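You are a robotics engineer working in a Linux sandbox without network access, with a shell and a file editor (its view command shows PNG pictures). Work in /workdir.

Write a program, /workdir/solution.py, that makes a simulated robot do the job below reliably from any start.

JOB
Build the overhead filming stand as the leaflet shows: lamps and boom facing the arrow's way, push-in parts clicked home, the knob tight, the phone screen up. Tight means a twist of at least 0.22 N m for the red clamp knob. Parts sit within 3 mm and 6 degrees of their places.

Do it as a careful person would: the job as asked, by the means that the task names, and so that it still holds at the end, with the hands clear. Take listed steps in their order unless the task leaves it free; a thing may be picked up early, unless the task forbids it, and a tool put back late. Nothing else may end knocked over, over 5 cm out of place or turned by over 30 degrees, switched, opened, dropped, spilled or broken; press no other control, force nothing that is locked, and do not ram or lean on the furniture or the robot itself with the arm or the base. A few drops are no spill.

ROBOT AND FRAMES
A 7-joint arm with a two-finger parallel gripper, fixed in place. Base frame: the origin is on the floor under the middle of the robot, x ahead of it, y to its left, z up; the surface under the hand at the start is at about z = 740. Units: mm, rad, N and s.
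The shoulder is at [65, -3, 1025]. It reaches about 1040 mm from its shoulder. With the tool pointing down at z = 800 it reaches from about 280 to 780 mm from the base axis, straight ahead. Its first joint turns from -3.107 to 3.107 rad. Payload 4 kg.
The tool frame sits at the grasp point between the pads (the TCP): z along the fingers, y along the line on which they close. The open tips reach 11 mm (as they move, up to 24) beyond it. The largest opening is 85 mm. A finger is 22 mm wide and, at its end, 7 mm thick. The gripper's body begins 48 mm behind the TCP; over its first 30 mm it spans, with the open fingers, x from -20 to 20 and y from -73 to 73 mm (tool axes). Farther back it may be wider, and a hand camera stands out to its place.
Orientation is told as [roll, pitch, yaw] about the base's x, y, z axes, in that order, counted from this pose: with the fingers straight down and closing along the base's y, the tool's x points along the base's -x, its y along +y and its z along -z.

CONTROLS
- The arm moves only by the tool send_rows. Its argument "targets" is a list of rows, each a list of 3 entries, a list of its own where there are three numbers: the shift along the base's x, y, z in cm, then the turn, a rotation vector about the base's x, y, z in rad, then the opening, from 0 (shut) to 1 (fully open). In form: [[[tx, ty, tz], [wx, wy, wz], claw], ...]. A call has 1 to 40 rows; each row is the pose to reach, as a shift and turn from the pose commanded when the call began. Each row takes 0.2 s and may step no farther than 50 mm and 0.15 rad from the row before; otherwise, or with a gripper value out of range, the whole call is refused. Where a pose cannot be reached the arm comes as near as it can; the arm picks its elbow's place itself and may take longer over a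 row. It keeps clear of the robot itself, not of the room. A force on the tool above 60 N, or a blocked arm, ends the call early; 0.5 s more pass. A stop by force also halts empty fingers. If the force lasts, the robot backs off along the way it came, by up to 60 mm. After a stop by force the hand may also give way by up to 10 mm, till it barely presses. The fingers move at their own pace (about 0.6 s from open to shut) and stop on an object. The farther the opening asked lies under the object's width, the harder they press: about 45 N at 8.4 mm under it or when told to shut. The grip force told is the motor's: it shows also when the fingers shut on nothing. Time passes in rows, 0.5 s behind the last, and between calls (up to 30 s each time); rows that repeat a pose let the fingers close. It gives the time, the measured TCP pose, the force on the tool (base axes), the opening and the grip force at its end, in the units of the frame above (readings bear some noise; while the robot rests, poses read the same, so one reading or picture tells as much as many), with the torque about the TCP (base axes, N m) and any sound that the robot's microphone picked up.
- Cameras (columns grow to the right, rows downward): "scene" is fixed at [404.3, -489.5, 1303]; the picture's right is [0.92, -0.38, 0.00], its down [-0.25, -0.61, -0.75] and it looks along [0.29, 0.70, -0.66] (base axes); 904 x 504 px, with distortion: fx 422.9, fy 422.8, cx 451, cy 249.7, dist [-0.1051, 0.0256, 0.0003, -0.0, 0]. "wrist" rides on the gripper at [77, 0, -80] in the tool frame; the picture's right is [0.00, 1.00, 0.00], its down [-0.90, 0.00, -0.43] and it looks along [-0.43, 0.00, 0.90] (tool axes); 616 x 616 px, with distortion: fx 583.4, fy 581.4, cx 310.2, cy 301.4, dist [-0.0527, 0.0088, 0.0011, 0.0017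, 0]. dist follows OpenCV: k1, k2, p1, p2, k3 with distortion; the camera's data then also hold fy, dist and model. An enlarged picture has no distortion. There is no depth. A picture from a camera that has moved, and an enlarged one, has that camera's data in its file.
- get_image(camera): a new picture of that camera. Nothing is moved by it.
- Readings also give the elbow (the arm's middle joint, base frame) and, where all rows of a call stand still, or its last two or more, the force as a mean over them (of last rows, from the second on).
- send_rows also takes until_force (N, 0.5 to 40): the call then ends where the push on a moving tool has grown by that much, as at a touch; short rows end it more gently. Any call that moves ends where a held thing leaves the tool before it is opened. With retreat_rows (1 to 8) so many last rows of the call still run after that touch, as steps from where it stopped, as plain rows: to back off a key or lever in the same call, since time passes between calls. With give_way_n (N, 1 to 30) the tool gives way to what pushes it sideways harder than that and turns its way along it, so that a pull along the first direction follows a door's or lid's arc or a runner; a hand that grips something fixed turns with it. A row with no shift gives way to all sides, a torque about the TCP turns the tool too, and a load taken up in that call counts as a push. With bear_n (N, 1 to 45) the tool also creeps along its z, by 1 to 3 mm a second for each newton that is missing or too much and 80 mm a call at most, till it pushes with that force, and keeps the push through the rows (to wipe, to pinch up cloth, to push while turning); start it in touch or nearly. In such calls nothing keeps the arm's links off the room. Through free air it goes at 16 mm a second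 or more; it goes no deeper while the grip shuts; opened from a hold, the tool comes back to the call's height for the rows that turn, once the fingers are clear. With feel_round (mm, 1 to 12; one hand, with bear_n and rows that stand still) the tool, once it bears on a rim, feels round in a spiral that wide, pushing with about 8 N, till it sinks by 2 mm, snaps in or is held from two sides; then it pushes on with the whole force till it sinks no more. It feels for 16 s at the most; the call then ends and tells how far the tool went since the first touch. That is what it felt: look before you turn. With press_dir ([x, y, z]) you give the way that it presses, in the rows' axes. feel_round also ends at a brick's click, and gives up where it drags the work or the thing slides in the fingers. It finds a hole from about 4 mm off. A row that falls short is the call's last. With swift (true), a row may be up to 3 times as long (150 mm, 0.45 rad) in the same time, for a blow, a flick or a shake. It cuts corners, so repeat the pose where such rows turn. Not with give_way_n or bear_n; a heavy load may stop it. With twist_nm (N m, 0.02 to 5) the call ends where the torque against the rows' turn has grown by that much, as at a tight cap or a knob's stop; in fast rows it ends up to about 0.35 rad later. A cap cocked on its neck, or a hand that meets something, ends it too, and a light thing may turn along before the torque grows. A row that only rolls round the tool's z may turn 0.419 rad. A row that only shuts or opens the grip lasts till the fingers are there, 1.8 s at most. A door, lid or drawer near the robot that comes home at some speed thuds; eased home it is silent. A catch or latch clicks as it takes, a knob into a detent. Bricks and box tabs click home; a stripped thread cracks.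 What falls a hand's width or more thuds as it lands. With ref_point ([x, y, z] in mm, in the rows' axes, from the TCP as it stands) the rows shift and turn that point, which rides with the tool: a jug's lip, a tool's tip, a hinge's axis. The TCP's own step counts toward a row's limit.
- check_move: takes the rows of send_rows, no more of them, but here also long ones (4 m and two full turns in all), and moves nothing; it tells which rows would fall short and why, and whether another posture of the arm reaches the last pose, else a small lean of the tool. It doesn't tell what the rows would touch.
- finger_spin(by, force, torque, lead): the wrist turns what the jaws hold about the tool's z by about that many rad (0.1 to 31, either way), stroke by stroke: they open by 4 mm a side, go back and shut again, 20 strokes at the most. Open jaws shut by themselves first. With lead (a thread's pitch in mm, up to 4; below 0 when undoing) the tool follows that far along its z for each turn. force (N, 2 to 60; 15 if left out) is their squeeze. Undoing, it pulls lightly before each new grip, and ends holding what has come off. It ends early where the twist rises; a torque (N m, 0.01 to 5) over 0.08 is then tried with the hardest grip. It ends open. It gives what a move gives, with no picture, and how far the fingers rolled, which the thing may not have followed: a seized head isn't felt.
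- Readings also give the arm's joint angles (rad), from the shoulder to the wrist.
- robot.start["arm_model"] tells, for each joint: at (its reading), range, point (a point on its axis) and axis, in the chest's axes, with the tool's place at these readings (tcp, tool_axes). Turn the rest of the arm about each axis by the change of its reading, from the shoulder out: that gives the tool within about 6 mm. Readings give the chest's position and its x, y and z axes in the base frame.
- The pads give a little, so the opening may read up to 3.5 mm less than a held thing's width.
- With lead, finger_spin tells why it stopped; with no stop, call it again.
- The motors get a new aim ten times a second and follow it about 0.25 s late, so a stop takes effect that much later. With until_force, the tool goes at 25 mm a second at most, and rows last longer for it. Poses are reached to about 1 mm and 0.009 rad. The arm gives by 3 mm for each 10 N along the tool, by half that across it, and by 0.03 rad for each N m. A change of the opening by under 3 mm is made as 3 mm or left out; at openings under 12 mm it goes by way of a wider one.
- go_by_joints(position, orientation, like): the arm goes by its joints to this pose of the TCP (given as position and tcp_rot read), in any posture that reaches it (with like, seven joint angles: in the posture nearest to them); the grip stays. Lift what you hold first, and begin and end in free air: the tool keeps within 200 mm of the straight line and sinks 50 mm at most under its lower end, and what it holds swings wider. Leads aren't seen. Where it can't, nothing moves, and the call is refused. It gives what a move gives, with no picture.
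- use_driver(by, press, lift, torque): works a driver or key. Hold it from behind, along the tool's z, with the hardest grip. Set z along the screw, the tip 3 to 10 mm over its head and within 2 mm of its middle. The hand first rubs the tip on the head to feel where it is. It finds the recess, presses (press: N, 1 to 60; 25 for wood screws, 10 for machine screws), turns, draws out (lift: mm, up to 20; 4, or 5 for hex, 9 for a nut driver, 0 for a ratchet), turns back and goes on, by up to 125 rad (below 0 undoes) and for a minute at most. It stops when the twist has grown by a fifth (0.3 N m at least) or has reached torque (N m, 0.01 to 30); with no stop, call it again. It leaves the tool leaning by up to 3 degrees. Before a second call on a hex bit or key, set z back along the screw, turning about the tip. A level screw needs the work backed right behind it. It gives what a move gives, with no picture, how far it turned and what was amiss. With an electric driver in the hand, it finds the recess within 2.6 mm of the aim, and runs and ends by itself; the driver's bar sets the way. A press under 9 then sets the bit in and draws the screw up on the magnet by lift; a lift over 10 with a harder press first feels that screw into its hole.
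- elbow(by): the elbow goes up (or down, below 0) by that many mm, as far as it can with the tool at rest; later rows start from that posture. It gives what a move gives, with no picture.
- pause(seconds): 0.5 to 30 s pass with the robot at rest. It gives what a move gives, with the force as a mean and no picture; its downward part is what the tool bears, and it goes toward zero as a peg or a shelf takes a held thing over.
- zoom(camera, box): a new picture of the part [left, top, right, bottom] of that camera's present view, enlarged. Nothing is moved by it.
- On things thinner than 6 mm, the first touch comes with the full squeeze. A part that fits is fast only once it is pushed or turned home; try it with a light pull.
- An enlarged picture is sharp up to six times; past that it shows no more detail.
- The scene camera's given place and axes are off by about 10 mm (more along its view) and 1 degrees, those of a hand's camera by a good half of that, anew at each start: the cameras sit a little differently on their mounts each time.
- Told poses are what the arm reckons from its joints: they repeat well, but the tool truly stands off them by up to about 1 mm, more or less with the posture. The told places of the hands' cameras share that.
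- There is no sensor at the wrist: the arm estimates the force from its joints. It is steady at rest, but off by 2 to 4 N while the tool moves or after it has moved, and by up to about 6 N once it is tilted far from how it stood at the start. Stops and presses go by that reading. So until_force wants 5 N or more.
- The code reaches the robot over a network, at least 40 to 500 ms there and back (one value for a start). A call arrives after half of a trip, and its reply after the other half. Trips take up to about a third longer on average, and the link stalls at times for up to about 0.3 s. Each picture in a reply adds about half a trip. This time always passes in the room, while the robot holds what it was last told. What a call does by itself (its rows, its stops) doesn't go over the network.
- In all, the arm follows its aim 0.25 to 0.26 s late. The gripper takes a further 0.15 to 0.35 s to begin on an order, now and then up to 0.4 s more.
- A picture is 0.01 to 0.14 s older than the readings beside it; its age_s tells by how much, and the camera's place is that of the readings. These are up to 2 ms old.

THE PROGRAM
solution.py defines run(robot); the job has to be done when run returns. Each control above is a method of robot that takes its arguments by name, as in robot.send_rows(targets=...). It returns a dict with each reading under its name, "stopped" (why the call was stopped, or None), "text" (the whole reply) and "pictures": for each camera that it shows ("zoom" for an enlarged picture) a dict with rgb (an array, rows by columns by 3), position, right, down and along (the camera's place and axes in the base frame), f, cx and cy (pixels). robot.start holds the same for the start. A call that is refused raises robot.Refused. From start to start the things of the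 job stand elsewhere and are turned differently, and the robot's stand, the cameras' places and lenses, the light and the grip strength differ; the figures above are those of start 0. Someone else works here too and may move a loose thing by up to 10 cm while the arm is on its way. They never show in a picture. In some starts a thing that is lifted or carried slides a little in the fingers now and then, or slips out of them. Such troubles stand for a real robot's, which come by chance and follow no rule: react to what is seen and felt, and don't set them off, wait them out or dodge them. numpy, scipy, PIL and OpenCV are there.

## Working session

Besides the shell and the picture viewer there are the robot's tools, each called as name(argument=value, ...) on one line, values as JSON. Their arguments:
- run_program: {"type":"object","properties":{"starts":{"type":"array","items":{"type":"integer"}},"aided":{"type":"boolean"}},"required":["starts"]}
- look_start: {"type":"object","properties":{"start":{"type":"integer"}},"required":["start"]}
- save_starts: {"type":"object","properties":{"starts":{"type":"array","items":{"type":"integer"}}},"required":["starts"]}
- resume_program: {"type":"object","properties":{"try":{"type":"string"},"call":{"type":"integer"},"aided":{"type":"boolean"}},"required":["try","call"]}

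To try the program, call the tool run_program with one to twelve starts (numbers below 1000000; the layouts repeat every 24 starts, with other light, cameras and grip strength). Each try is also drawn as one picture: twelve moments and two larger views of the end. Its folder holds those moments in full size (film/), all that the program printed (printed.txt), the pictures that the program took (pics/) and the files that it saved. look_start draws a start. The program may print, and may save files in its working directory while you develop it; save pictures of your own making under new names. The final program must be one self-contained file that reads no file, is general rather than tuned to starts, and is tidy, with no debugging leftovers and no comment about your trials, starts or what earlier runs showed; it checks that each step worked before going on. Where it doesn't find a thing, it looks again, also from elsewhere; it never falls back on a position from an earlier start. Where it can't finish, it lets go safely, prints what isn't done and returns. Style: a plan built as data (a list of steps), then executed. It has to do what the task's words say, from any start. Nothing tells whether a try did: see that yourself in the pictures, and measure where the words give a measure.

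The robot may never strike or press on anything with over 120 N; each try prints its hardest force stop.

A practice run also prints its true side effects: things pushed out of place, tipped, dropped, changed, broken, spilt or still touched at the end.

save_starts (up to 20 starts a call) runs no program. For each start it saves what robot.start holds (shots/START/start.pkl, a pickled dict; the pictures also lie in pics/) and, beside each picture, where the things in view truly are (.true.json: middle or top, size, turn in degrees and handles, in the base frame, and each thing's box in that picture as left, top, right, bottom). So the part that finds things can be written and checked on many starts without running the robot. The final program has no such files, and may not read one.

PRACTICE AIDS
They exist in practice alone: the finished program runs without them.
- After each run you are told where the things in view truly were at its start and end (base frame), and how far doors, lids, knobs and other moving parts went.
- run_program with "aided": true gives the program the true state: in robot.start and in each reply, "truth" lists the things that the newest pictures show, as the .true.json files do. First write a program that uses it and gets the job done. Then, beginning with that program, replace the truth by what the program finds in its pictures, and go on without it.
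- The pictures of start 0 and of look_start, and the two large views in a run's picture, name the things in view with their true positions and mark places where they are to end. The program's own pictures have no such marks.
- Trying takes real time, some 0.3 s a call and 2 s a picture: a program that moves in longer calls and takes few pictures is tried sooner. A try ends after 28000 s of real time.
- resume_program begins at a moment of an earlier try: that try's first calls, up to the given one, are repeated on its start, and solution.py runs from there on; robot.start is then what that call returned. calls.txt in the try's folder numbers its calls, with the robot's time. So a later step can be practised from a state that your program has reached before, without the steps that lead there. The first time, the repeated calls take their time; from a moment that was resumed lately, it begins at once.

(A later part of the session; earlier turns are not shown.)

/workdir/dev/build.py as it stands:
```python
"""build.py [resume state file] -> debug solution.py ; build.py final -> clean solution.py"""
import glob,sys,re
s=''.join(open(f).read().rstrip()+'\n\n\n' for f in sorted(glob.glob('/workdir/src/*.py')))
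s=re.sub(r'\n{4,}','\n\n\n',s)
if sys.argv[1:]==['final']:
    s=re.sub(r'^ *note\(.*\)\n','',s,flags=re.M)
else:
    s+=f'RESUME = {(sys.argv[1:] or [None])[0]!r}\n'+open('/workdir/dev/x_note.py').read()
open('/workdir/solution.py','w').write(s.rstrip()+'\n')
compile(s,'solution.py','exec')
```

```bash
cd /workdir; cat dev/t35.py; echo ------; cat dev/t36.py; echo ------; cat dev/t13.py; echo -----; cat dev/t30.py; echo ----; cat dev/lib.py
```

```text
exec(open('/workdir/dev/lib.py').read())
import time
def note(*a): pass
C=pickle.load(open('dev/calib.pkl','rb'))
class R:
    def __init__(s,n): s.start=pickle.load(open(f'shots/{n}/start.pkl','rb'))
def world(s):
    F,m,L=C[s]; b=Bench(F); b.leaflet=L; arm=Arm(R(s)); pl=Planner(arm,b)
    for p,(k,T) in zip(b.parts[1:],pickle.load(open(f'dev/bench{s}.pkl','rb'))[-10:]): p.pose=T
    return b,arm,pl
def tell(pl,p,g):
    T=p.pose@g.grip
    return f"cost {g.cost:.2f} w{g.hold.width} open {g.opening} skew {g.skew:.2f} aside {g.aside:.0f} z {T[:3,2].round(2)} x {T[:3,0].round(2)} pad at {apply(g.grip,(0,0,tip_reach(g.hold.width))).round()} spare {pl.arm.spare(T):.0f}"
if __name__=='__main__':
    b,arm,pl=world(0); p=[q for q in b.parts if q.kind=='lamp' and q.pose[2,2]<.5][0]
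    t=time.time(); G=pl.rough_grasps(p,20,np.random.default_rng(int(sys.argv[1]))); print(time.time()-t)
    for g in G: print(tell(pl,p,g),'take',np.round(pl.taking(p,g)[0],2))
------
exec(open('/workdir/dev/t35.py').read().split("if __name__")[0])
b,arm,pl=world(0); part=[q for q in b.parts if q.kind=='lamp' and q.pose[2,2]<.5][0]
src=open('src/h_plan.py').read(); a=src.index('    def eased('); e=src.index('        return grasp_at(least')
import textwrap
exec(textwrap.dedent(src[a:e]+'        return grasp_at, lacks\n').replace('return np.r_[(2 -','lacks.m=np.array(margins); return np.r_[(2 -'))
rng=np.random.default_rng(int(sys.argv[1])); hold=HOLDS['lamp'][1]
for yaw in hold.yaws:
  for tilt in np.arange(-3,3,.2):
    sq=hold.grip(yaw,tilt); T=part.pose@sq
    if not(-.7<T[2,2]<-.56 and T[0,2]>0): continue
    for opening in (85,66):
        ga,la=eased(pl,part,hold,sq,opening)
        X=rng.normal(0,1,(150,6))*[5,12,5,12,8,12]; t=time.time()
        X=sorted(X,key=lambda x:(la(x)**2).sum())[:3]
        r=min((least_squares(lambda x:la(x+x0),np.zeros(6),x_scale=4.,max_nfev=60,ftol=.001) for x0 in X for _ in [globals().__setitem__('x0',x0)]),key=lambda r:r.cost) if 0 else None
        best=None
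        for x0 in X:
            r=least_squares(lambda x:la(x+x0),np.zeros(6),x_scale=4.,max_nfev=60,ftol=.001)
            if best is None or r.cost<best[0]: best=r.cost,r.x+x0
        g,bite=ga(best[1]); la(best[1]); print(round(best[0],1),tell(pl,part,g),'\n    ',la.m.round(1),round(time.time()-t),flush=True)
------
exec(open('/workdir/dev/lib.py').read())
import time
def note(*a): pass
C=pickle.load(open('dev/calib.pkl','rb'))
class R:
    def __init__(s,n): s.start=pickle.load(open(f'shots/{n}/start.pkl','rb'))
class S: pass
def c(g): return round(g.cost,2) if g else None
for s in map(int,sys.argv[1:]):
    F,m,L=C[s]; b=Bench(F); b.leaflet=L; arm=Arm(R(s)); pl=Planner(arm,b)
    for p,(k,T) in zip(b.parts[1:],pickle.load(open(f'dev/bench{s}.pkl','rb'))[-10:]): p.pose=T
    sc=S(); sc.arm,sc.bench,sc.planner=arm,b,pl; sc.locate=lambda p:True
    B=Builder(sc)
    def park(part,most=np.inf):
        t=time.time(); g=pl.parking(part,most); print('      park',part.kind,c(g),'most',round(most,2), g and (apply(inverse(F),g.seat[:3,3]).round(),g.seat[:3,2].round(1),'skew',round(g.skew,2),'aside',round(g.aside),'tool z',(part.pose@g.grip)[:3,2].round(2),'w',g.hold.width,round(g.opening)),round(time.time()-t),'s')
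        if g:
            arm.aim=viewing(apply(F,(0,0,0)),450,0,.5); arm.reading=dict(arm.reading,finger_gap=85); arm.reading['joint angles']=[0]*6+[arm.roll(arm.aim)]; arm.opening=g.opening; t=time.time()
            try:
                w=pl.route(backed(part.pose@g.grip,BACK_OFF)); print('        way in',len(w),round(pl.room(w),1),round(time.time()-t))
                arm.aim=shifted(part.pose@g.grip,LIFT*UP); arm.reading=dict(arm.reading,finger_gap=g.hold.width); arm.reading['joint angles']=[0]*6+[arm.roll(arm.aim)]; arm.opening=0; arm.load,arm.grip=part,g.held
                w=pl.route(shifted(g.seat@arm.grip,HOVER*UP)); print('        way out',len(w),round(pl.room(w),1),round(time.time()-t))
            except Trouble as e: print('!!!',e)
            arm.load=None
        if g: part.pose=g.seat; B.parked.add(part)
        return g
    B.park=park; sc.seek=lambda *a:None
    print('start',s); line=''
    for k,step in enumerate(PLAN):
        t=time.time(); B.clear_ahead(PLAN[k:]); t0=time.time()-t; t=time.time()
        try:
            p,g=B.choose(step)
        except Trouble as e:
            print('   !!!',step.name,e,round(time.time()-t,1)); p=(b.loose(step.kind) or b.missing())[0]; p.pose=B.stand[step.host].pose@pose(step.seat); p.fitted=True; B.stand[step.name]=p; continue
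        t1=time.time()-t
        arm.aim=shifted(p.pose@g.grip,LIFT*UP); arm.reading=dict(arm.reading,finger_gap=g.hold.width); arm.reading['joint angles']=[0]*6+[arm.roll(arm.aim)]; arm.opening=0; arm.load,arm.grip=p,g.grip
        try: w=pl.route(shifted(B.seat(step)@g.grip,(step.depth+HOVER)*UP)); r=''
        except Trouble as e: r='!!!'+str(e)
        arm.load=None
        line+=' | %s %.2f t%.0f %.0f+%.0fs%s'%(step.kind[:3],g.cost,np.degrees(np.arccos(min(1,-g.grip[2,2]))),t0,t1,r)
        p.pose=B.seat(step); p.fitted=True; B.stand[step.name]=p
    print(line)
-----
exec(open('/workdir/dev/lib.py').read())
import time
def note(what,*a): print('  ',what,*[np.round(x,2) if isinstance(x,(float,np.ndarray)) else x for x in a])
def bench_of(d):
    b=Bench(d['board']); b.leaflet=d['leaflet']
    for p,(k,T,f) in zip(b.parts,d['parts']): p.pose,p.fitted=T,f
    return b
if __name__=='__main__':
  for path in sys.argv[1:]:
    d=loadnote(path); b=bench_of(d); V=d['views']; miss=b.missing(); t=time.time()
    print(path,len(V)); b.search(V); print('   time',round(time.time()-t))
    ims=[]
    for p in miss:
        if p.pose is None: continue
        a=[agreement(p.shape,p.pose,[v],b.things(p)) for v in V]
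        print('  ',p.kind,p.middle.round(),'seen/radius',np.round([x[1]/p.shape.radius for x in a],1),'share',np.round([x[0] for x in a],2),'to leaflet',round(clearance(p.shape,p.pose,[(LEAFLET,b.leaflet)]),1))
        for k in np.argsort([-x[1] for x in a])[:2]:
            im=draw(V[k],[(p.shape,p.pose)],b.things(p),2); c=(V[k].project(p.middle[None])[0][0]*2).astype(int).clip(200,1031); ims.append(im[c[1]-200:c[1]+200,c[0]-200:c[0]+200])
    if ims: sheet(ims,'dev/g_'+path.split('/')[-2]+path[-7:-4]+'.png',4)
----
import glob,json,pickle,sys,os
import numpy as np
np.set_printoptions(precision=3,suppress=True,linewidth=160)
from PIL import Image
for _f in sorted(glob.glob('/workdir/src/*.py')): exec(compile(open(_f).read(),_f,'exec'))
def loadpic(path):
    c=json.load(open(path.replace('.png','.json')))
    c['rgb']=np.array(Image.open(path).convert('RGB'))
    return c
def draw(view,items,others=(),scale=1,colour=(0,255,0),img=None):
    im=cv2.resize(view.rgb,None,fx=scale,fy=scale,interpolation=cv2.INTER_CUBIC) if img is None else img
    for sh,T in items:
        p,a,s=visible_edges(sh,T,view,others,5000)
        if len(p)==0: continue
        for q in view.project(apply(T,p))[0]:
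            cv2.circle(im,tuple(int(x) for x in np.round(((q+.5)*scale-.5)*16)),10,colour,-1,cv2.LINE_AA,4)
    return im
def sheet(ims,out,cols=3,w=None):
    if w: ims=[cv2.resize(i,(w,int(i.shape[0]*w/i.shape[1])),interpolation=cv2.INTER_AREA) for i in ims]
    H=max(i.shape[0] for i in ims);W=max(i.shape[1] for i in ims);n=(len(ims)+cols-1)//cols
    M=np.zeros((H*n,W*cols,3),np.uint8)
    for k,i in enumerate(ims): M[k//cols*H:k//cols*H+i.shape[0],k%cols*W:k%cols*W+i.shape[1]]=i
    Image.fromarray(M).save(out)
def show(T): return f"{T[:3,3].round(2)} rpy {Rotation.from_matrix(T[:3,:3]).as_euler('xyz',degrees=True).round(2)}"
def fitdims(make,dims,cases,free=None,reaches=(2,1.2,.7,.4,.3,.2,.2),others=(),slack=None):
    """cases: list of [T, views]; joint fit of dims and poses"""
    dims=dict(dims); free=free or list(dims); d0=dict(dims)
    for reach in reaches:
        sh=make(**dims)
        every=lambda s:[x for so in s.solids for x in (so,*so.holes)]
        ends=lambda s:[np.vstack(c) for c in zip(*(x.edges[:2] for x in every(s)))]
        a,b=ends(sh); Ds=[]
        for k in free:
            a2,b2=ends(make(**{**dims,k:dims[k]+.01})); Ds.append(((a2-a)/.01,(b2-b)/.01))
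        nf=len(free); n=nf+6*len(cases); A=np.zeros((n,n)); B=np.zeros(n)
        A[range(nf),range(nf)]=1/2.**2; B[:nf]=[(d0[k]-dims[k])/4 for k in free]
        for ci,c in enumerate(cases):
            T=c[0]; about=apply(T,sh.middle); o=nf+6*ci
            A[range(o,o+6),range(o,o+6)]+=1/np.array(c[2] if len(c)>2 else [10,10,10,.2,.2,.2])**2
            for v in c[1]:
                e=visible_edges(sh,T,v,others,3000)
                if len(e[0])<6: continue
                P,N,off,w=edge_terms(v,T,e,reach)
                u=(((e[0][:,None]-a)*(b-a)).sum(2)/((b-a)**2).sum(1).clip(1e-9)).clip(0,1)
                dist=np.linalg.norm(a+u[...,None]*(b-a)-e[0][:,None],axis=2); j=dist.argmin(1); u=u[np.arange(len(j)),j][:,None]
                J=np.zeros((len(P),n)); Nl=N@T[:3,:3]
                for i,(da,db) in enumerate(Ds): J[:,i]=((da[j]*(1-u)+db[j]*u)*Nl).sum(1)
                J[:,o:o+6]=slopes(P,N,about)
                A+=J.T@(J*w[:,None]); B+=J.T@(off*w)
        x=np.linalg.solve(A,B); sd=np.sqrt(np.diag(np.linalg.inv(A)))
        for i,k in enumerate(free): dims[k]+=x[i]
        for ci,c in enumerate(cases): c[0]=nudged(c[0],x[nf+6*ci:nf+6*ci+6],apply(c[0],sh.middle))
    print({k:f'{dims[k]:.2f}±{sd[i]:.2f}' for i,k in enumerate(free)})
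    return dims
def loadsurvey(path):
    d=pickle.load(open(path,'rb')); d['mount']=np.eye(4); d['views']={}
    for e in d['log']:
        K=e['K']; T=e['told']
        v=View(dict(f=K[0,0],fy=K[1,1],cx=K[0,2],cy=K[1,2],rgb=cv2.imdecode(e['jpg'],1),position=T[:3,3],right=T[:3,0],down=T[:3,1],along=T[:3,2]),d['mount'],[(finger_shape(round(e['gap'])),T@inverse(d['camera']))])
        v.tool=e['tool']; d['views'].setdefault(e['kind'],[]).append(v)
    return d
def loadnote(path):
    d=pickle.load(open(path,'rb')); V=[]
    for K,T,tool,gap,jpg in d['views']:
        V.append(View(dict(f=K[0,0],fy=K[1,1],cx=K[0,2],cy=K[1,2],rgb=cv2.imdecode(jpg,1),position=T[:3,3],right=T[:3,0],down=T[:3,1],along=T[:3,2]),d['mount'],[(finger_shape(round(gap)),tool)]))
    d['views']=V
    return d
```

```bash
cd /workdir; export OMP_NUM_THREADS=1; (timeout 500 python3 dev/t13.py 1 2 3 4 > dev/o1.txt 2>&1 &) ; timeout 500 python3 dev/t13.py 5 6 7 8 9 > dev/o2.txt 2>&1; sleep 5; cat dev/o1.txt dev/o2.txt
```

```text
start 1
      park lamp 0.12 most 2.42 (array([-280., -235.,   -9.]), array([0., 0., 1.]), 'skew', 0.0, 'aside', 0, 'tool z', array([ 0.18,  0.03, -0.98]), 'w', 36, 56) 0 s
        way in 10 25.0 0
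        way out 20 25.0 0
 | mic 0.01 t10 1+1s | lam 0.02 t10 0+8s | lam 0.43 t15 0+0s | col 0.01 t10 0+0s | boo 0.15 t5 0+0s | kno 0.00 t0 0+0s | wei 0.00 t0 0+1s | wei 0.00 t0 0+0s | cra 0.71 t0 0+0s | pho 0.00 t0 0+0s
start 2
      park weight 0.0 most 2.6 (array([ 320., -185.,   -9.]), array([0., 0., 1.]), 'skew', 0.0, 'aside', 0, 'tool z', array([ 0., -0., -1.]), 'w', 38, 58) 1 s
        way in 37 25.0 0
        way out 16 25.0 0
      park weight 0.0 most 2.6 (array([-280., -235.,   -9.]), array([0., 0., 1.]), 'skew', 0.0, 'aside', 0, 'tool z', array([ 0., -0., -1.]), 'w', 38, 58) 1 s
        way in 36 25.0 0
        way out 16 25.0 0
      park column None most 1.72 None 0 s
 | mic 0.01 t10 5+1s | lam 0.12 t15 1+0s | lam 0.15 t10 0+0s | col 3.02 t67 0+3s | boo 0.00 t0 0+0s | kno 0.00 t0 0+0s | wei 0.00 t0 0+1s | wei 0.00 t0 0+0s | cra 0.00 t0 0+0s | pho 0.00 t0 0+0s
start 3
      park weight 0.0 most 2.6 (array([ 240., -185.,   -9.]), array([0., 0., 1.]), 'skew', 0.0, 'aside', 0, 'tool z', array([ 0., -0., -1.]), 'w', 38, 58) 1 s
        way in 47 25.0 0
        way out 13 25.0 0
 | mic 0.01 t10 3+1s | lam 0.07 t10 0+0s | lam 0.32 t26 0+0s | col 0.01 t10 0+0s | boo 0.13 t5 0+0s | kno 0.00 t0 0+0s | wei 0.00 t0 0+1s | wei 0.03 t0 0+0s | cra 0.70 t0 0+0s | pho 0.00 t0 0+0s
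start 4
      park weight 0.0 most 2.6 (array([-280., -185.,   -9.]), array([0., 0., 1.]), 'skew', 0.0, 'aside', 0, 'tool z', array([ 0., -0., -1.]), 'w', 38, 58) 0 s
        way in 48 25.0 0
        way out 15 25.0 0
 | mic 0.01 t10 2+1s | lam 0.03 t10 0+0s | lam 0.03 t10 0+0s | col 0.01 t10 0+0s | boo 0.01 t0 0+0s | kno 0.00 t0 0+0s | wei 0.00 t0 0+1s | wei 0.00 t0 0+0s | cra 0.16 t0 0+0s | pho 0.00 t0 0+0s
start 5
 | mic 0.01 t10 1+1s | lam 0.11 t15 0+1s | lam 0.40 t15 0+0s | col 0.01 t10 0+0s | boo 0.20 t5 0+0s | kno 0.00 t0 0+0s | wei 0.00 t0 0+1s | wei 0.00 t0 0+0s | cra 0.02 t0 0+0s | pho 0.00 t0 0+0s
start 6
 | mic 0.01 t10 1+1s | lam 0.28 t10 0+2s | lam 0.04 t10 0+0s | col 0.01 t10 0+0s | boo 0.29 t10 0+0s | kno 0.00 t0 0+0s | wei 0.00 t0 0+1s | wei 0.02 t0 0+0s | cra 0.02 t0 0+0s | pho 0.00 t0 0+0s
start 7
 | mic 0.01 t10 1+1s | lam 0.02 t10 0+0s | lam 0.02 t10 0+0s | col 0.01 t10 0+0s | boo 0.00 t0 0+0s | kno 0.00 t0 0+0s | wei 0.00 t0 0+1s | wei 0.00 t0 0+0s | cra 0.16 t0 0+0s | pho 0.00 t0 0+0s
start 8
      park weight 0.0 most 2.6 (array([-320., -185.,   -9.]), array([0., 0., 1.]), 'skew', 0.0, 'aside', 0, 'tool z', array([ 0., -0., -1.]), 'w', 38, 58) 1 s
        way in 46 25.0 0
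        way out 15 25.0 0
 | mic 0.20 t21 3+1s | lam 0.03 t10 0+4s | lam 2.06 t57 0+2s | col 0.01 t10 0+0s | boo 0.00 t0 0+0s | kno 0.00 t0 0+0s | wei 0.00 t0 0+1s | wei 0.00 t0 0+0s | cra 0.16 t0 0+0s | pho 0.00 t0 0+0s
start 9
      park knob 0.84 most 2.6 (array([-280., -235.,   -9.]), array([0., 0., 1.]), 'skew', 0.04, 'aside', -5, 'tool z', array([ 0.34, -0.06, -0.94]), 'w', 40.6, 63) 15 s
        way in 24 25.0 0
        way out 14 25.0 0
 | mic 0.01 t10 31+1s | lam 0.83 t36 0+2s | lam 1.41 t62 0+0s | col 0.01 t10 0+0s | boo 0.00 t0 0+0s | kno 0.00 t0 0+0s | wei 0.00 t0 0+1s | wei 0.00 t0 0+0s | cra 0.16 t0 0+0s | pho 0.00 t0 0+0s
```

```bash
cd /workdir; python3 dev/build.py; cp -r src old/src_020; ls runs | tail -3
```

```text
018_start8
018_start9
019_start3
```

run_program(starts=[12,13,14,15,16,17,18,19,20,21,22,23])

```text
start 12: the program ran to its end; ended at 563 s after 184 calls; force stops 0; side effects: none; picture: runs/020_start12/film.png
truly, at the start (base frame, mm): steel counterweight middle [353.0, 209.0, 747.0], turned 29.0 degrees; steel counterweight middle [521.0, 184.0, 756.0], turned -69.0 degrees; wooden boom middle [690.0, -204.0, 776.0], turned -90.0 degrees; red phone middle [555.0, -285.0, 762.0], turned -90.0 degrees; small fill lamp middle [652.0, 267.0, 795.0], turned 153.0 degrees; small fill lamp middle [919.0, 217.0, 750.0], turned -17.0 degrees; small microphone middle [697.0, 91.0, 759.0], turned -104.0 degrees; square column middle [583.0, 140.0, 833.0], turned 174.0 degrees; red clamp knob middle [585.0, 245.0, 756.0], turned -90.0 degrees; yellow phone cradle middle [517.0, -131.0, 761.0], turned -40.0 degrees; blue iron foot middle [575.0, 43.0, 769.0], turned -90.0 degrees
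truly, at the end (base frame, mm): steel counterweight middle [353.0, 209.0, 747.0], turned 29.0 degrees; steel counterweight middle [521.0, 184.0, 756.0], turned -69.0 degrees; wooden boom middle [690.0, -204.0, 776.0], turned -90.0 degrees; red phone middle [555.0, -285.0, 762.0], turned -90.0 degrees; small fill lamp middle [620.0, -1.0, 808.0], turned -90.0 degrees; small fill lamp middle [919.0, 217.0, 750.0], turned -17.0 degrees; small microphone middle [532.0, 83.0, 804.0], turned -150.0 degrees; square column middle [583.0, 140.0, 833.0], turned 174.0 degrees; red clamp knob middle [585.0, 245.0, 756.0], turned -90.0 degrees; yellow phone cradle middle [517.0, -131.0, 761.0], turned -40.0 degrees; blue iron foot middle [575.0, 43.0, 769.0], turned -90.0 degrees
trouble: no way to take the lamp
trouble: no way to take the lamp
trouble: no way to take the lamp
trouble: no way to take the lamp
trouble: no way to take the lamp
not done: right lamp, column, boom, knob, lower weight, upper weight, cradle, phone

start 13: the program ran to its end; ended at 1073 s after 511 calls; force stops 0; side effects: none; picture: runs/020_start13/film.png
truly, at the start (base frame, mm): steel counterweight middle [566.0, 111.0, 756.0], turned 119.0 degrees; steel counterweight middle [492.0, 163.0, 747.0], turned -90.0 degrees; wooden boom middle [762.0, -194.0, 776.0], turned 89.0 degrees; red phone middle [605.0, -335.0, 762.0], turned -90.0 degrees; small fill lamp middle [713.0, 216.0, 795.0], turned -113.0 degrees; small fill lamp middle [785.0, 305.0, 786.0], turned -29.0 degrees; small microphone middle [667.0, 145.0, 791.0], turned 67.0 degrees; square column middle [735.0, 10.0, 833.0], turned -35.0 degrees; red clamp knob middle [583.0, 206.0, 756.0], turned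 -164.0 degrees; yellow phone cradle middle [599.0, -170.0, 761.0], turned 132.0 degrees; blue iron foot middle [625.0, -7.0, 769.0], turned -90.0 degrees; filming stand parts board middle [645.0, -45.0, 756.0], turned -90.0 degrees
truly, at the end (base frame, mm): steel counterweight middle [625.0, 51.0, 929.0], turned 138.0 degrees; steel counterweight middle [625.0, 51.0, 943.0], turned -103.0 degrees; wooden boom middle [624.0, -39.0, 929.0], turned -91.0 degrees; red phone middle [623.0, -119.0, 931.0], turned -91.0 degrees; small fill lamp middle [670.0, -51.0, 808.0], turned -91.0 degrees; small fill lamp middle [580.0, -51.0, 808.0], turned -90.0 degrees; small microphone middle [582.0, 33.0, 804.0], turned 68.0 degrees; square column middle [625.0, -15.0, 845.0], turned -1.0 degrees; red clamp knob middle [625.0, -15.0, 929.0], turned -62.0 degrees; yellow phone cradle middle [623.0, -119.0, 922.0], turned 89.0 degrees; blue iron foot middle [625.0, -7.0, 769.0], turned -90.0 degrees
trouble: the fingers closed to 0.0 mm on the weight
trouble: the weight slipped
the stand is built

start 14: the program ran to its end; ended at 75 s after 37 calls; force stops 0; side effects: none; picture: runs/020_start14/film.png
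truly, at the start (base frame, mm): steel counterweight middle [526.0, 133.0, 756.0], turned 83.0 degrees; steel counterweight middle [456.0, 206.0, 753.0], turned -2.0 degrees; wooden boom middle [690.0, -254.0, 776.0], turned -90.0 degrees; red phone middle [555.0, -335.0, 762.0], turned -90.0 degrees; small fill lamp middle [699.0, 213.0, 795.0], turned 65.0 degrees; small fill lamp middle [670.0, 255.0, 796.0], turned -90.0 degrees; small microphone middle [713.0, -13.0, 791.0], turned -74.0 degrees; square column middle [613.0, -157.0, 833.0], turned 28.0 degrees; red clamp knob middle [585.0, 195.0, 756.0], turned -90.0 degrees; yellow phone cradle middle [461.0, -182.0, 760.0], turned -89.0 degrees; blue iron foot middle [575.0, -7.0, 769.0], turned -90.0 degrees; filming stand parts board middle [595.0, -45.0, 756.0], turned -90.0 degrees; filming stand leaflet middle [864.0, -66.0, 873.0], turned -87.0 degrees
truly, at the end (base frame, mm): steel counterweight middle [526.0, 133.0, 756.0], turned 83.0 degrees; steel counterweight middle [456.0, 206.0, 753.0], turned -2.0 degrees; wooden boom middle [690.0, -254.0, 776.0], turned -90.0 degrees; red phone middle [555.0, -335.0, 762.0], turned -90.0 degrees; small fill lamp middle [699.0, 213.0, 795.0], turned 65.0 degrees; small fill lamp middle [670.0, 255.0, 796.0], turned -90.0 degrees; small microphone middle [713.0, -13.0, 791.0], turned -74.0 degrees; square column middle [613.0, -157.0, 833.0], turned 28.0 degrees; red clamp knob middle [585.0, 195.0, 756.0], turned -90.0 degrees; yellow phone cradle middle [461.0, -182.0, 760.0], turned -89.0 degrees; blue iron foot middle [575.0, -7.0, 769.0], turned -90.0 degrees; filming stand parts board middle [595.0, -45.0, 756.0], turned -90.0 degrees
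trouble: the arm fell short of a pose
not done: microphone, left lamp, right lamp, column, boom, knob, lower weight, upper weight, cradle, phone

start 15: the program ran to its end; ended at 951 s after 438 calls; force stops 0; side effects: none; picture: runs/020_start15/film.png
truly, at the start (base frame, mm): steel counterweight middle [580.0, 100.0, 756.0], turned 144.0 degrees; steel counterweight middle [556.0, 174.0, 756.0], turned 174.0 degrees; wooden boom middle [695.0, -166.0, 776.0], turned -165.0 degrees; red phone middle [605.0, -335.0, 762.0], turned -90.0 degrees; small fill lamp middle [688.0, 196.0, 795.0], turned 180.0 degrees; small fill lamp middle [787.0, 265.0, 786.0], turned -5.0 degrees; small microphone middle [758.0, 53.0, 791.0], turned -98.0 degrees; square column middle [742.0, -51.0, 833.0], turned 173.0 degrees; red clamp knob middle [627.0, 190.0, 756.0], turned 158.0 degrees; yellow phone cradle middle [482.0, -203.0, 752.0], turned -157.0 degrees
truly, at the end (base frame, mm): steel counterweight middle [625.0, 50.0, 929.0], turned 160.0 degrees; steel counterweight middle [626.0, 50.0, 943.0], turned -175.0 degrees; wooden boom middle [625.0, -39.0, 929.0], turned -90.0 degrees; red phone middle [625.0, -119.0, 931.0], turned -90.0 degrees; small fill lamp middle [670.0, -51.0, 808.0], turned -90.0 degrees; small fill lamp middle [580.0, -51.0, 808.0], turned -90.0 degrees; small microphone middle [582.0, 33.0, 804.0], turned -103.0 degrees; square column middle [625.0, -15.0, 845.0], turned 90.0 degrees; red clamp knob middle [625.0, -15.0, 929.0], turned -127.0 degrees; yellow phone cradle middle [625.0, -119.0, 922.0], turned -90.0 degrees; blue iron foot middle [625.0, -7.0, 769.0], turned -90.0 degrees
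the stand is built

start 16: the program ran to its end; ended at 938 s after 444 calls; force stops 0; side effects: none; picture: runs/020_start16/film.png
truly, at the start (base frame, mm): steel counterweight middle [575.0, 39.0, 756.0], turned 179.0 degrees; steel counterweight middle [360.0, 286.0, 747.0], turned -180.0 degrees; wooden boom middle [706.0, -93.0, 776.0], turned 73.0 degrees; red phone middle [555.0, -185.0, 762.0], turned -90.0 degrees; small fill lamp middle [699.0, 449.0, 795.0], turned -26.0 degrees; small fill lamp middle [616.0, 347.0, 795.0], turned -125.0 degrees; small microphone middle [701.0, 162.0, 791.0], turned -166.0 degrees; square column middle [711.0, 96.0, 833.0], turned 35.0 degrees; red clamp knob middle [533.0, 334.0, 756.0], turned 5.0 degrees; yellow phone cradle middle [555.0, -80.0, 762.0], turned -90.0 degrees; blue iron foot middle [575.0, 143.0, 769.0], turned -90.0 degrees; filming stand parts board middle [595.0, 105.0, 756.0], turned -90.0 degrees
truly, at the end (base frame, mm): steel counterweight middle [578.0, 201.0, 929.0], turned 177.0 degrees; steel counterweight middle [579.0, 202.0, 943.0], turned 177.0 degrees; wooden boom middle [576.0, 112.0, 929.0], turned -92.0 degrees; red phone middle [573.0, 32.0, 931.0], turned -92.0 degrees; small fill lamp middle [531.0, 100.0, 808.0], turned -90.0 degrees; small fill lamp middle [621.0, 100.0, 808.0], turned -90.0 degrees; small microphone middle [533.0, 184.0, 804.0], turned -172.0 degrees; square column middle [576.0, 136.0, 845.0], turned -2.0 degrees; red clamp knob middle [576.0, 136.0, 929.0], turned 78.0 degrees; yellow phone cradle middle [573.0, 32.0, 922.0], turned -92.0 degrees; blue iron foot middle [576.0, 144.0, 769.0], turned -90.0 degrees
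the stand is built

start 17: the program ran to its end; ended at 925 s after 464 calls; force stops 0; side effects: none; picture: runs/020_start17/film.png
truly, at the start (base frame, mm): steel counterweight middle [513.0, 197.0, 756.0], turned 127.0 degrees; steel counterweight middle [445.0, 218.0, 747.0], turned -119.0 degrees; wooden boom middle [690.0, -204.0, 776.0], turned -90.0 degrees; red phone middle [555.0, -285.0, 762.0], turned -90.0 degrees; small fill lamp middle [691.0, 371.0, 786.0], turned 161.0 degrees; small fill lamp middle [737.0, 366.0, 786.0], turned 27.0 degrees; small microphone middle [691.0, 130.0, 791.0], turned 173.0 degrees; square column middle [736.0, -33.0, 824.0], turned 175.0 degrees; red clamp knob middle [543.0, 258.0, 756.0], turned 176.0 degrees; yellow phone cradle middle [570.0, -126.0, 761.0], turned -179.0 degrees; blue iron foot middle [575.0, 43.0, 769.0], turned -90.0 degrees; filming stand parts board middle [595.0, 5.0, 756.0], turned -90.0 degrees
truly, at the end (base frame, mm): steel counterweight middle [575.0, 101.0, 929.0], turned 124.0 degrees; steel counterweight middle [575.0, 101.0, 943.0], turned -133.0 degrees; wooden boom middle [575.0, 11.0, 929.0], turned -90.0 degrees; red phone middle [575.0, -68.0, 931.0], turned -90.0 degrees; small fill lamp middle [620.0, -1.0, 808.0], turned -90.0 degrees; small fill lamp middle [530.0, 0.0, 808.0], turned -90.0 degrees; small microphone middle [532.0, 84.0, 804.0], turned 174.0 degrees; square column middle [575.0, 35.0, 845.0], turned 180.0 degrees; red clamp knob middle [575.0, 35.0, 929.0], turned -96.0 degrees; yellow phone cradle middle [574.0, -69.0, 922.0], turned 90.0 degrees; blue iron foot middle [575.0, 43.0, 769.0], turned -90.0 degrees
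trouble: no free way
the stand is built

start 18: the program ran to its end; ended at 1173 s after 524 calls; force stops 0; side effects: none; picture: runs/020_start18/film.png
truly, at the start (base frame, mm): steel counterweight middle [360.0, 291.0, 747.0], turned -132.0 degrees; steel counterweight middle [495.0, 274.0, 756.0], turned 30.0 degrees; wooden boom middle [690.0, -204.0, 776.0], turned -90.0 degrees; red phone middle [555.0, -285.0, 762.0], turned -90.0 degrees; small fill lamp middle [691.0, 236.0, 795.0], turned 164.0 degrees; small fill lamp middle [684.0, 336.0, 795.0], turned 128.0 degrees; small microphone middle [636.0, 164.0, 791.0], turned -92.0 degrees; square column middle [696.0, 53.0, 833.0], turned -158.0 degrees; red clamp knob middle [585.0, 245.0, 756.0], turned -90.0 degrees; yellow phone cradle middle [550.0, -113.0, 761.0], turned 93.0 degrees; blue iron foot middle [575.0, 43.0, 769.0], turned -90.0 degrees; filming stand parts board middle [595.0, 5.0, 756.0], turned -90.0 degrees
truly, at the end (base frame, mm): steel counterweight middle [576.0, 101.0, 943.0], turned -129.0 degrees; steel counterweight middle [577.0, 101.0, 929.0], turned 27.0 degrees; wooden boom middle [576.0, 11.0, 929.0], turned -90.0 degrees; red phone middle [576.0, -69.0, 931.0], turned -90.0 degrees; small fill lamp middle [621.0, -1.0, 808.0], turned -90.0 degrees; small fill lamp middle [531.0, -1.0, 808.0], turned -90.0 degrees; small microphone middle [533.0, 83.0, 804.0], turned -99.0 degrees; square column middle [576.0, 35.0, 845.0], turned 180.0 degrees; red clamp knob middle [576.0, 35.0, 929.0], turned -7.0 degrees; yellow phone cradle middle [576.0, -69.0, 922.0], turned 90.0 degrees; blue iron foot middle [576.0, 43.0, 769.0], turned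 -90.0 degrees
trouble: the column slipped
trouble: the fingers closed to 0.0 mm on the cradle
the stand is built

start 19: the program ran to its end; ended at 1204 s after 570 calls; force stops 0; side effects: none; picture: runs/020_start19/film.png
truly, at the start (base frame, mm): steel counterweight middle [394.0, 195.0, 747.0], turned -48.0 degrees; steel counterweight middle [510.0, 196.0, 756.0], turned 139.0 degrees; wooden boom middle [682.0, -167.0, 776.0], turned -91.0 degrees; red phone middle [555.0, -285.0, 762.0], turned -90.0 degrees; small fill lamp middle [670.0, 240.0, 796.0], turned -90.0 degrees; small fill lamp middle [739.0, 340.0, 786.0], turned -131.0 degrees; small microphone middle [734.0, 138.0, 782.0], turned 82.0 degrees; square column middle [684.0, 27.0, 833.0], turned -110.0 degrees; red clamp knob middle [564.0, 266.0, 756.0], turned -112.0 degrees; yellow phone cradle middle [535.0, -101.0, 761.0], turned -85.0 degrees; blue iron foot middle [575.0, 43.0, 769.0], turned -90.0 degrees; filming stand parts board middle [595.0, 5.0, 756.0], turned -90.0 degrees
truly, at the end (base frame, mm): steel counterweight middle [575.0, 101.0, 943.0], turned 30.0 degrees; steel counterweight middle [575.0, 101.0, 929.0], turned 150.0 degrees; wooden boom middle [575.0, 12.0, 929.0], turned -90.0 degrees; red phone middle [575.0, -68.0, 931.0], turned -90.0 degrees; small fill lamp middle [620.0, 0.0, 808.0], turned -89.0 degrees; small fill lamp middle [530.0, 0.0, 808.0], turned -90.0 degrees; small microphone middle [532.0, 84.0, 804.0], turned 95.0 degrees; square column middle [575.0, 35.0, 845.0], turned -90.0 degrees; red clamp knob middle [575.0, 35.0, 929.0], turned -37.0 degrees; yellow phone cradle middle [575.0, -68.0, 922.0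], turned -90.0 degrees; blue iron foot middle [575.0, 44.0, 769.0], turned -90.0 degrees
trouble: the weight slipped
trouble: the weight slipped
trouble: no free way
the stand is built

start 20: the program ran to its end; ended at 1229 s after 552 calls; force stops 0; side effects: none; picture: runs/020_start20/film.png
truly, at the start (base frame, mm): steel counterweight middle [472.0, 96.0, 756.0], turned -34.0 degrees; steel counterweight middle [440.0, 170.0, 747.0], turned 23.0 degrees; wooden boom middle [711.0, -221.0, 776.0], turned 105.0 degrees; red phone middle [555.0, -335.0, 762.0], turned -90.0 degrees; small fill lamp middle [670.0, 190.0, 796.0], turned -90.0 degrees; small fill lamp middle [713.0, 235.0, 795.0], turned -110.0 degrees; small microphone middle [694.0, 71.0, 791.0], turned 23.0 degrees; square column middle [599.0, -151.0, 833.0], turned -117.0 degrees; red clamp knob middle [554.0, 101.0, 756.0], turned -172.0 degrees; yellow phone cradle middle [441.0, -167.0, 752.0], turned -164.0 degrees
truly, at the end (base frame, mm): steel counterweight middle [576.0, 51.0, 929.0], turned -29.0 degrees; steel counterweight middle [575.0, 51.0, 943.0], turned 22.0 degrees; wooden boom middle [575.0, -39.0, 929.0], turned -90.0 degrees; red phone middle [555.0, -335.0, 762.0], turned -90.0 degrees; small fill lamp middle [620.0, -52.0, 808.0], turned -91.0 degrees; small fill lamp middle [530.0, -51.0, 808.0], turned -91.0 degrees; small microphone middle [533.0, 33.0, 804.0], turned 31.0 degrees; square column middle [575.0, -15.0, 845.0], turned -90.0 degrees; red clamp knob middle [575.0, -15.0, 929.0], turned -100.0 degrees; yellow phone cradle middle [575.0, -118.0, 934.0], turned -120.0 degrees; blue iron foot middle [575.0, -7.0, 769.0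], turned -90.0 degrees
trouble: the cradle slipped
trouble: no cradle was found
trouble: no free way
trouble: no free way
trouble: no free way
not done: cradle, phone

start 21: the program ran to its end; ended at 852 s after 410 calls; force stops 0; side effects: none; picture: runs/020_start21/film.png
truly, at the start (base frame, mm): steel counterweight middle [569.0, 265.0, 756.0], turned 61.0 degrees; steel counterweight middle [473.0, 137.0, 756.0], turned 145.0 degrees; wooden boom middle [702.0, -136.0, 776.0], turned -82.0 degrees; red phone middle [555.0, -285.0, 762.0], turned -90.0 degrees; small fill lamp middle [639.0, 253.0, 795.0], turned 56.0 degrees; small fill lamp middle [706.0, 274.0, 795.0], turned -135.0 degrees; small microphone middle [629.0, 203.0, 791.0], turned -4.0 degrees; square column middle [721.0, 46.0, 833.0], turned -55.0 degrees; red clamp knob middle [407.0, 226.0, 747.0], turned -74.0 degrees; yellow phone cradle middle [520.0, -106.0, 761.0], turned 23.0 degrees; filming stand parts board middle [595.0, 5.0, 756.0], turned -90.0 degrees; blue iron foot middle [575.0, 43.0, 769.0], turned -90.0 degrees
truly, at the end (base frame, mm): steel counterweight middle [575.0, 101.0, 929.0], turned 60.0 degrees; steel counterweight middle [575.0, 101.0, 943.0], turned 140.0 degrees; wooden boom middle [574.0, 12.0, 929.0], turned -90.0 degrees; red phone middle [574.0, -68.0, 931.0], turned -91.0 degrees; small fill lamp middle [530.0, 0.0, 808.0], turned -90.0 degrees; small fill lamp middle [620.0, -1.0, 808.0], turned -90.0 degrees; small microphone middle [532.0, 84.0, 804.0], turned -3.0 degrees; square column middle [575.0, 35.0, 845.0], turned -90.0 degrees; red clamp knob middle [575.0, 35.0, 929.0], turned 24.0 degrees;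 yellow phone cradle middle [574.0, -68.0, 922.0], turned 89.0 degrees; blue iron foot middle [575.0, 44.0, 769.0], turned -90.0 degrees
the stand is built

start 22: the program ran to its end; ended at 965 s after 469 calls; force stops 0; side effects: none; picture: runs/020_start22/film.png
truly, at the start (base frame, mm): steel counterweight middle [494.0, 88.0, 756.0], turned 13.0 degrees; steel counterweight middle [596.0, 148.0, 756.0], turned 176.0 degrees; wooden boom middle [690.0, -304.0, 776.0], turned -90.0 degrees; red phone middle [555.0, -385.0, 762.0], turned -90.0 degrees; small fill lamp middle [722.0, 163.0, 795.0], turned -24.0 degrees; small fill lamp middle [668.0, 171.0, 795.0], turned -105.0 degrees; small microphone middle [730.0, 88.0, 782.0], turned 11.0 degrees; square column middle [697.0, -150.0, 833.0], turned 94.0 degrees; red clamp knob middle [451.0, 147.0, 752.0], turned 9.0 degrees; yellow phone cradle middle [525.0, -229.0, 761.0], turned -129.0 degrees; blue iron foot middle [575.0, -57.0, 769.0], turned -90.0 degrees; filming stand parts board middle [595.0, -95.0, 756.0], turned -90.0 degrees
truly, at the end (base frame, mm): steel counterweight middle [576.0, 1.0, 943.0], turned 21.0 degrees; steel counterweight middle [576.0, 1.0, 929.0], turned 180.0 degrees; wooden boom middle [575.0, -89.0, 929.0], turned -90.0 degrees; red phone middle [575.0, -168.0, 931.0], turned -90.0 degrees; small fill lamp middle [530.0, -101.0, 808.0], turned -90.0 degrees; small fill lamp middle [620.0, -101.0, 808.0], turned -89.0 degrees; small microphone middle [532.0, -17.0, 804.0], turned 16.0 degrees; square column middle [575.0, -65.0, 845.0], turned 90.0 degrees; red clamp knob middle [575.0, -65.0, 929.0], turned 84.0 degrees; yellow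 phone cradle middle [574.0, -169.0, 922.0], turned -90.0 degrees; blue iron foot middle [575.0, -57.0, 769.0], turned -90.0 degrees
trouble: the weight slipped
the stand is built

start 23: the program ran to its end; ended at 959 s after 466 calls; force stops 0; side effects: none; picture: runs/020_start23/film.png
truly, at the start (base frame, mm): steel counterweight middle [585.0, -32.0, 756.0], turned -101.0 degrees; steel counterweight middle [388.0, 310.0, 747.0], turned 55.0 degrees; wooden boom middle [740.0, -154.0, 776.0], turned -90.0 degrees; red phone middle [605.0, -235.0, 762.0], turned -90.0 degrees; small fill lamp middle [657.0, 291.0, 795.0], turned 21.0 degrees; small fill lamp middle [764.0, 391.0, 795.0], turned -171.0 degrees; small microphone middle [718.0, 117.0, 791.0], turned 13.0 degrees; square column middle [674.0, 216.0, 833.0], turned -42.0 degrees; red clamp knob middle [580.0, 315.0, 756.0], turned -140.0 degrees; yellow phone cradle middle [498.0, -112.0, 756.0], turned -167.0 degrees; blue iron foot middle [625.0, 93.0, 769.0], turned -90.0 degrees; filming stand parts board middle [645.0, 55.0, 756.0], turned -90.0 degrees
truly, at the end (base frame, mm): steel counterweight middle [625.0, 151.0, 929.0], turned -102.0 degrees; steel counterweight middle [625.0, 151.0, 943.0], turned 42.0 degrees; wooden boom middle [625.0, 61.0, 929.0], turned -90.0 degrees; red phone middle [625.0, -19.0, 931.0], turned -90.0 degrees; small fill lamp middle [580.0, 49.0, 808.0], turned -90.0 degrees; small fill lamp middle [670.0, 49.0, 808.0], turned -90.0 degrees; small microphone middle [582.0, 133.0, 804.0], turned 19.0 degrees; square column middle [625.0, 85.0, 845.0], turned 0.0 degrees; red clamp knob middle [625.0, 85.0, 929.0], turned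 -67.0 degrees; yellow phone cradle middle [625.0, -19.0, 922.0], turned -90.0 degrees; blue iron foot middle [625.0, 93.0, 769.0], turned -90.0 degrees
the stand is built
```

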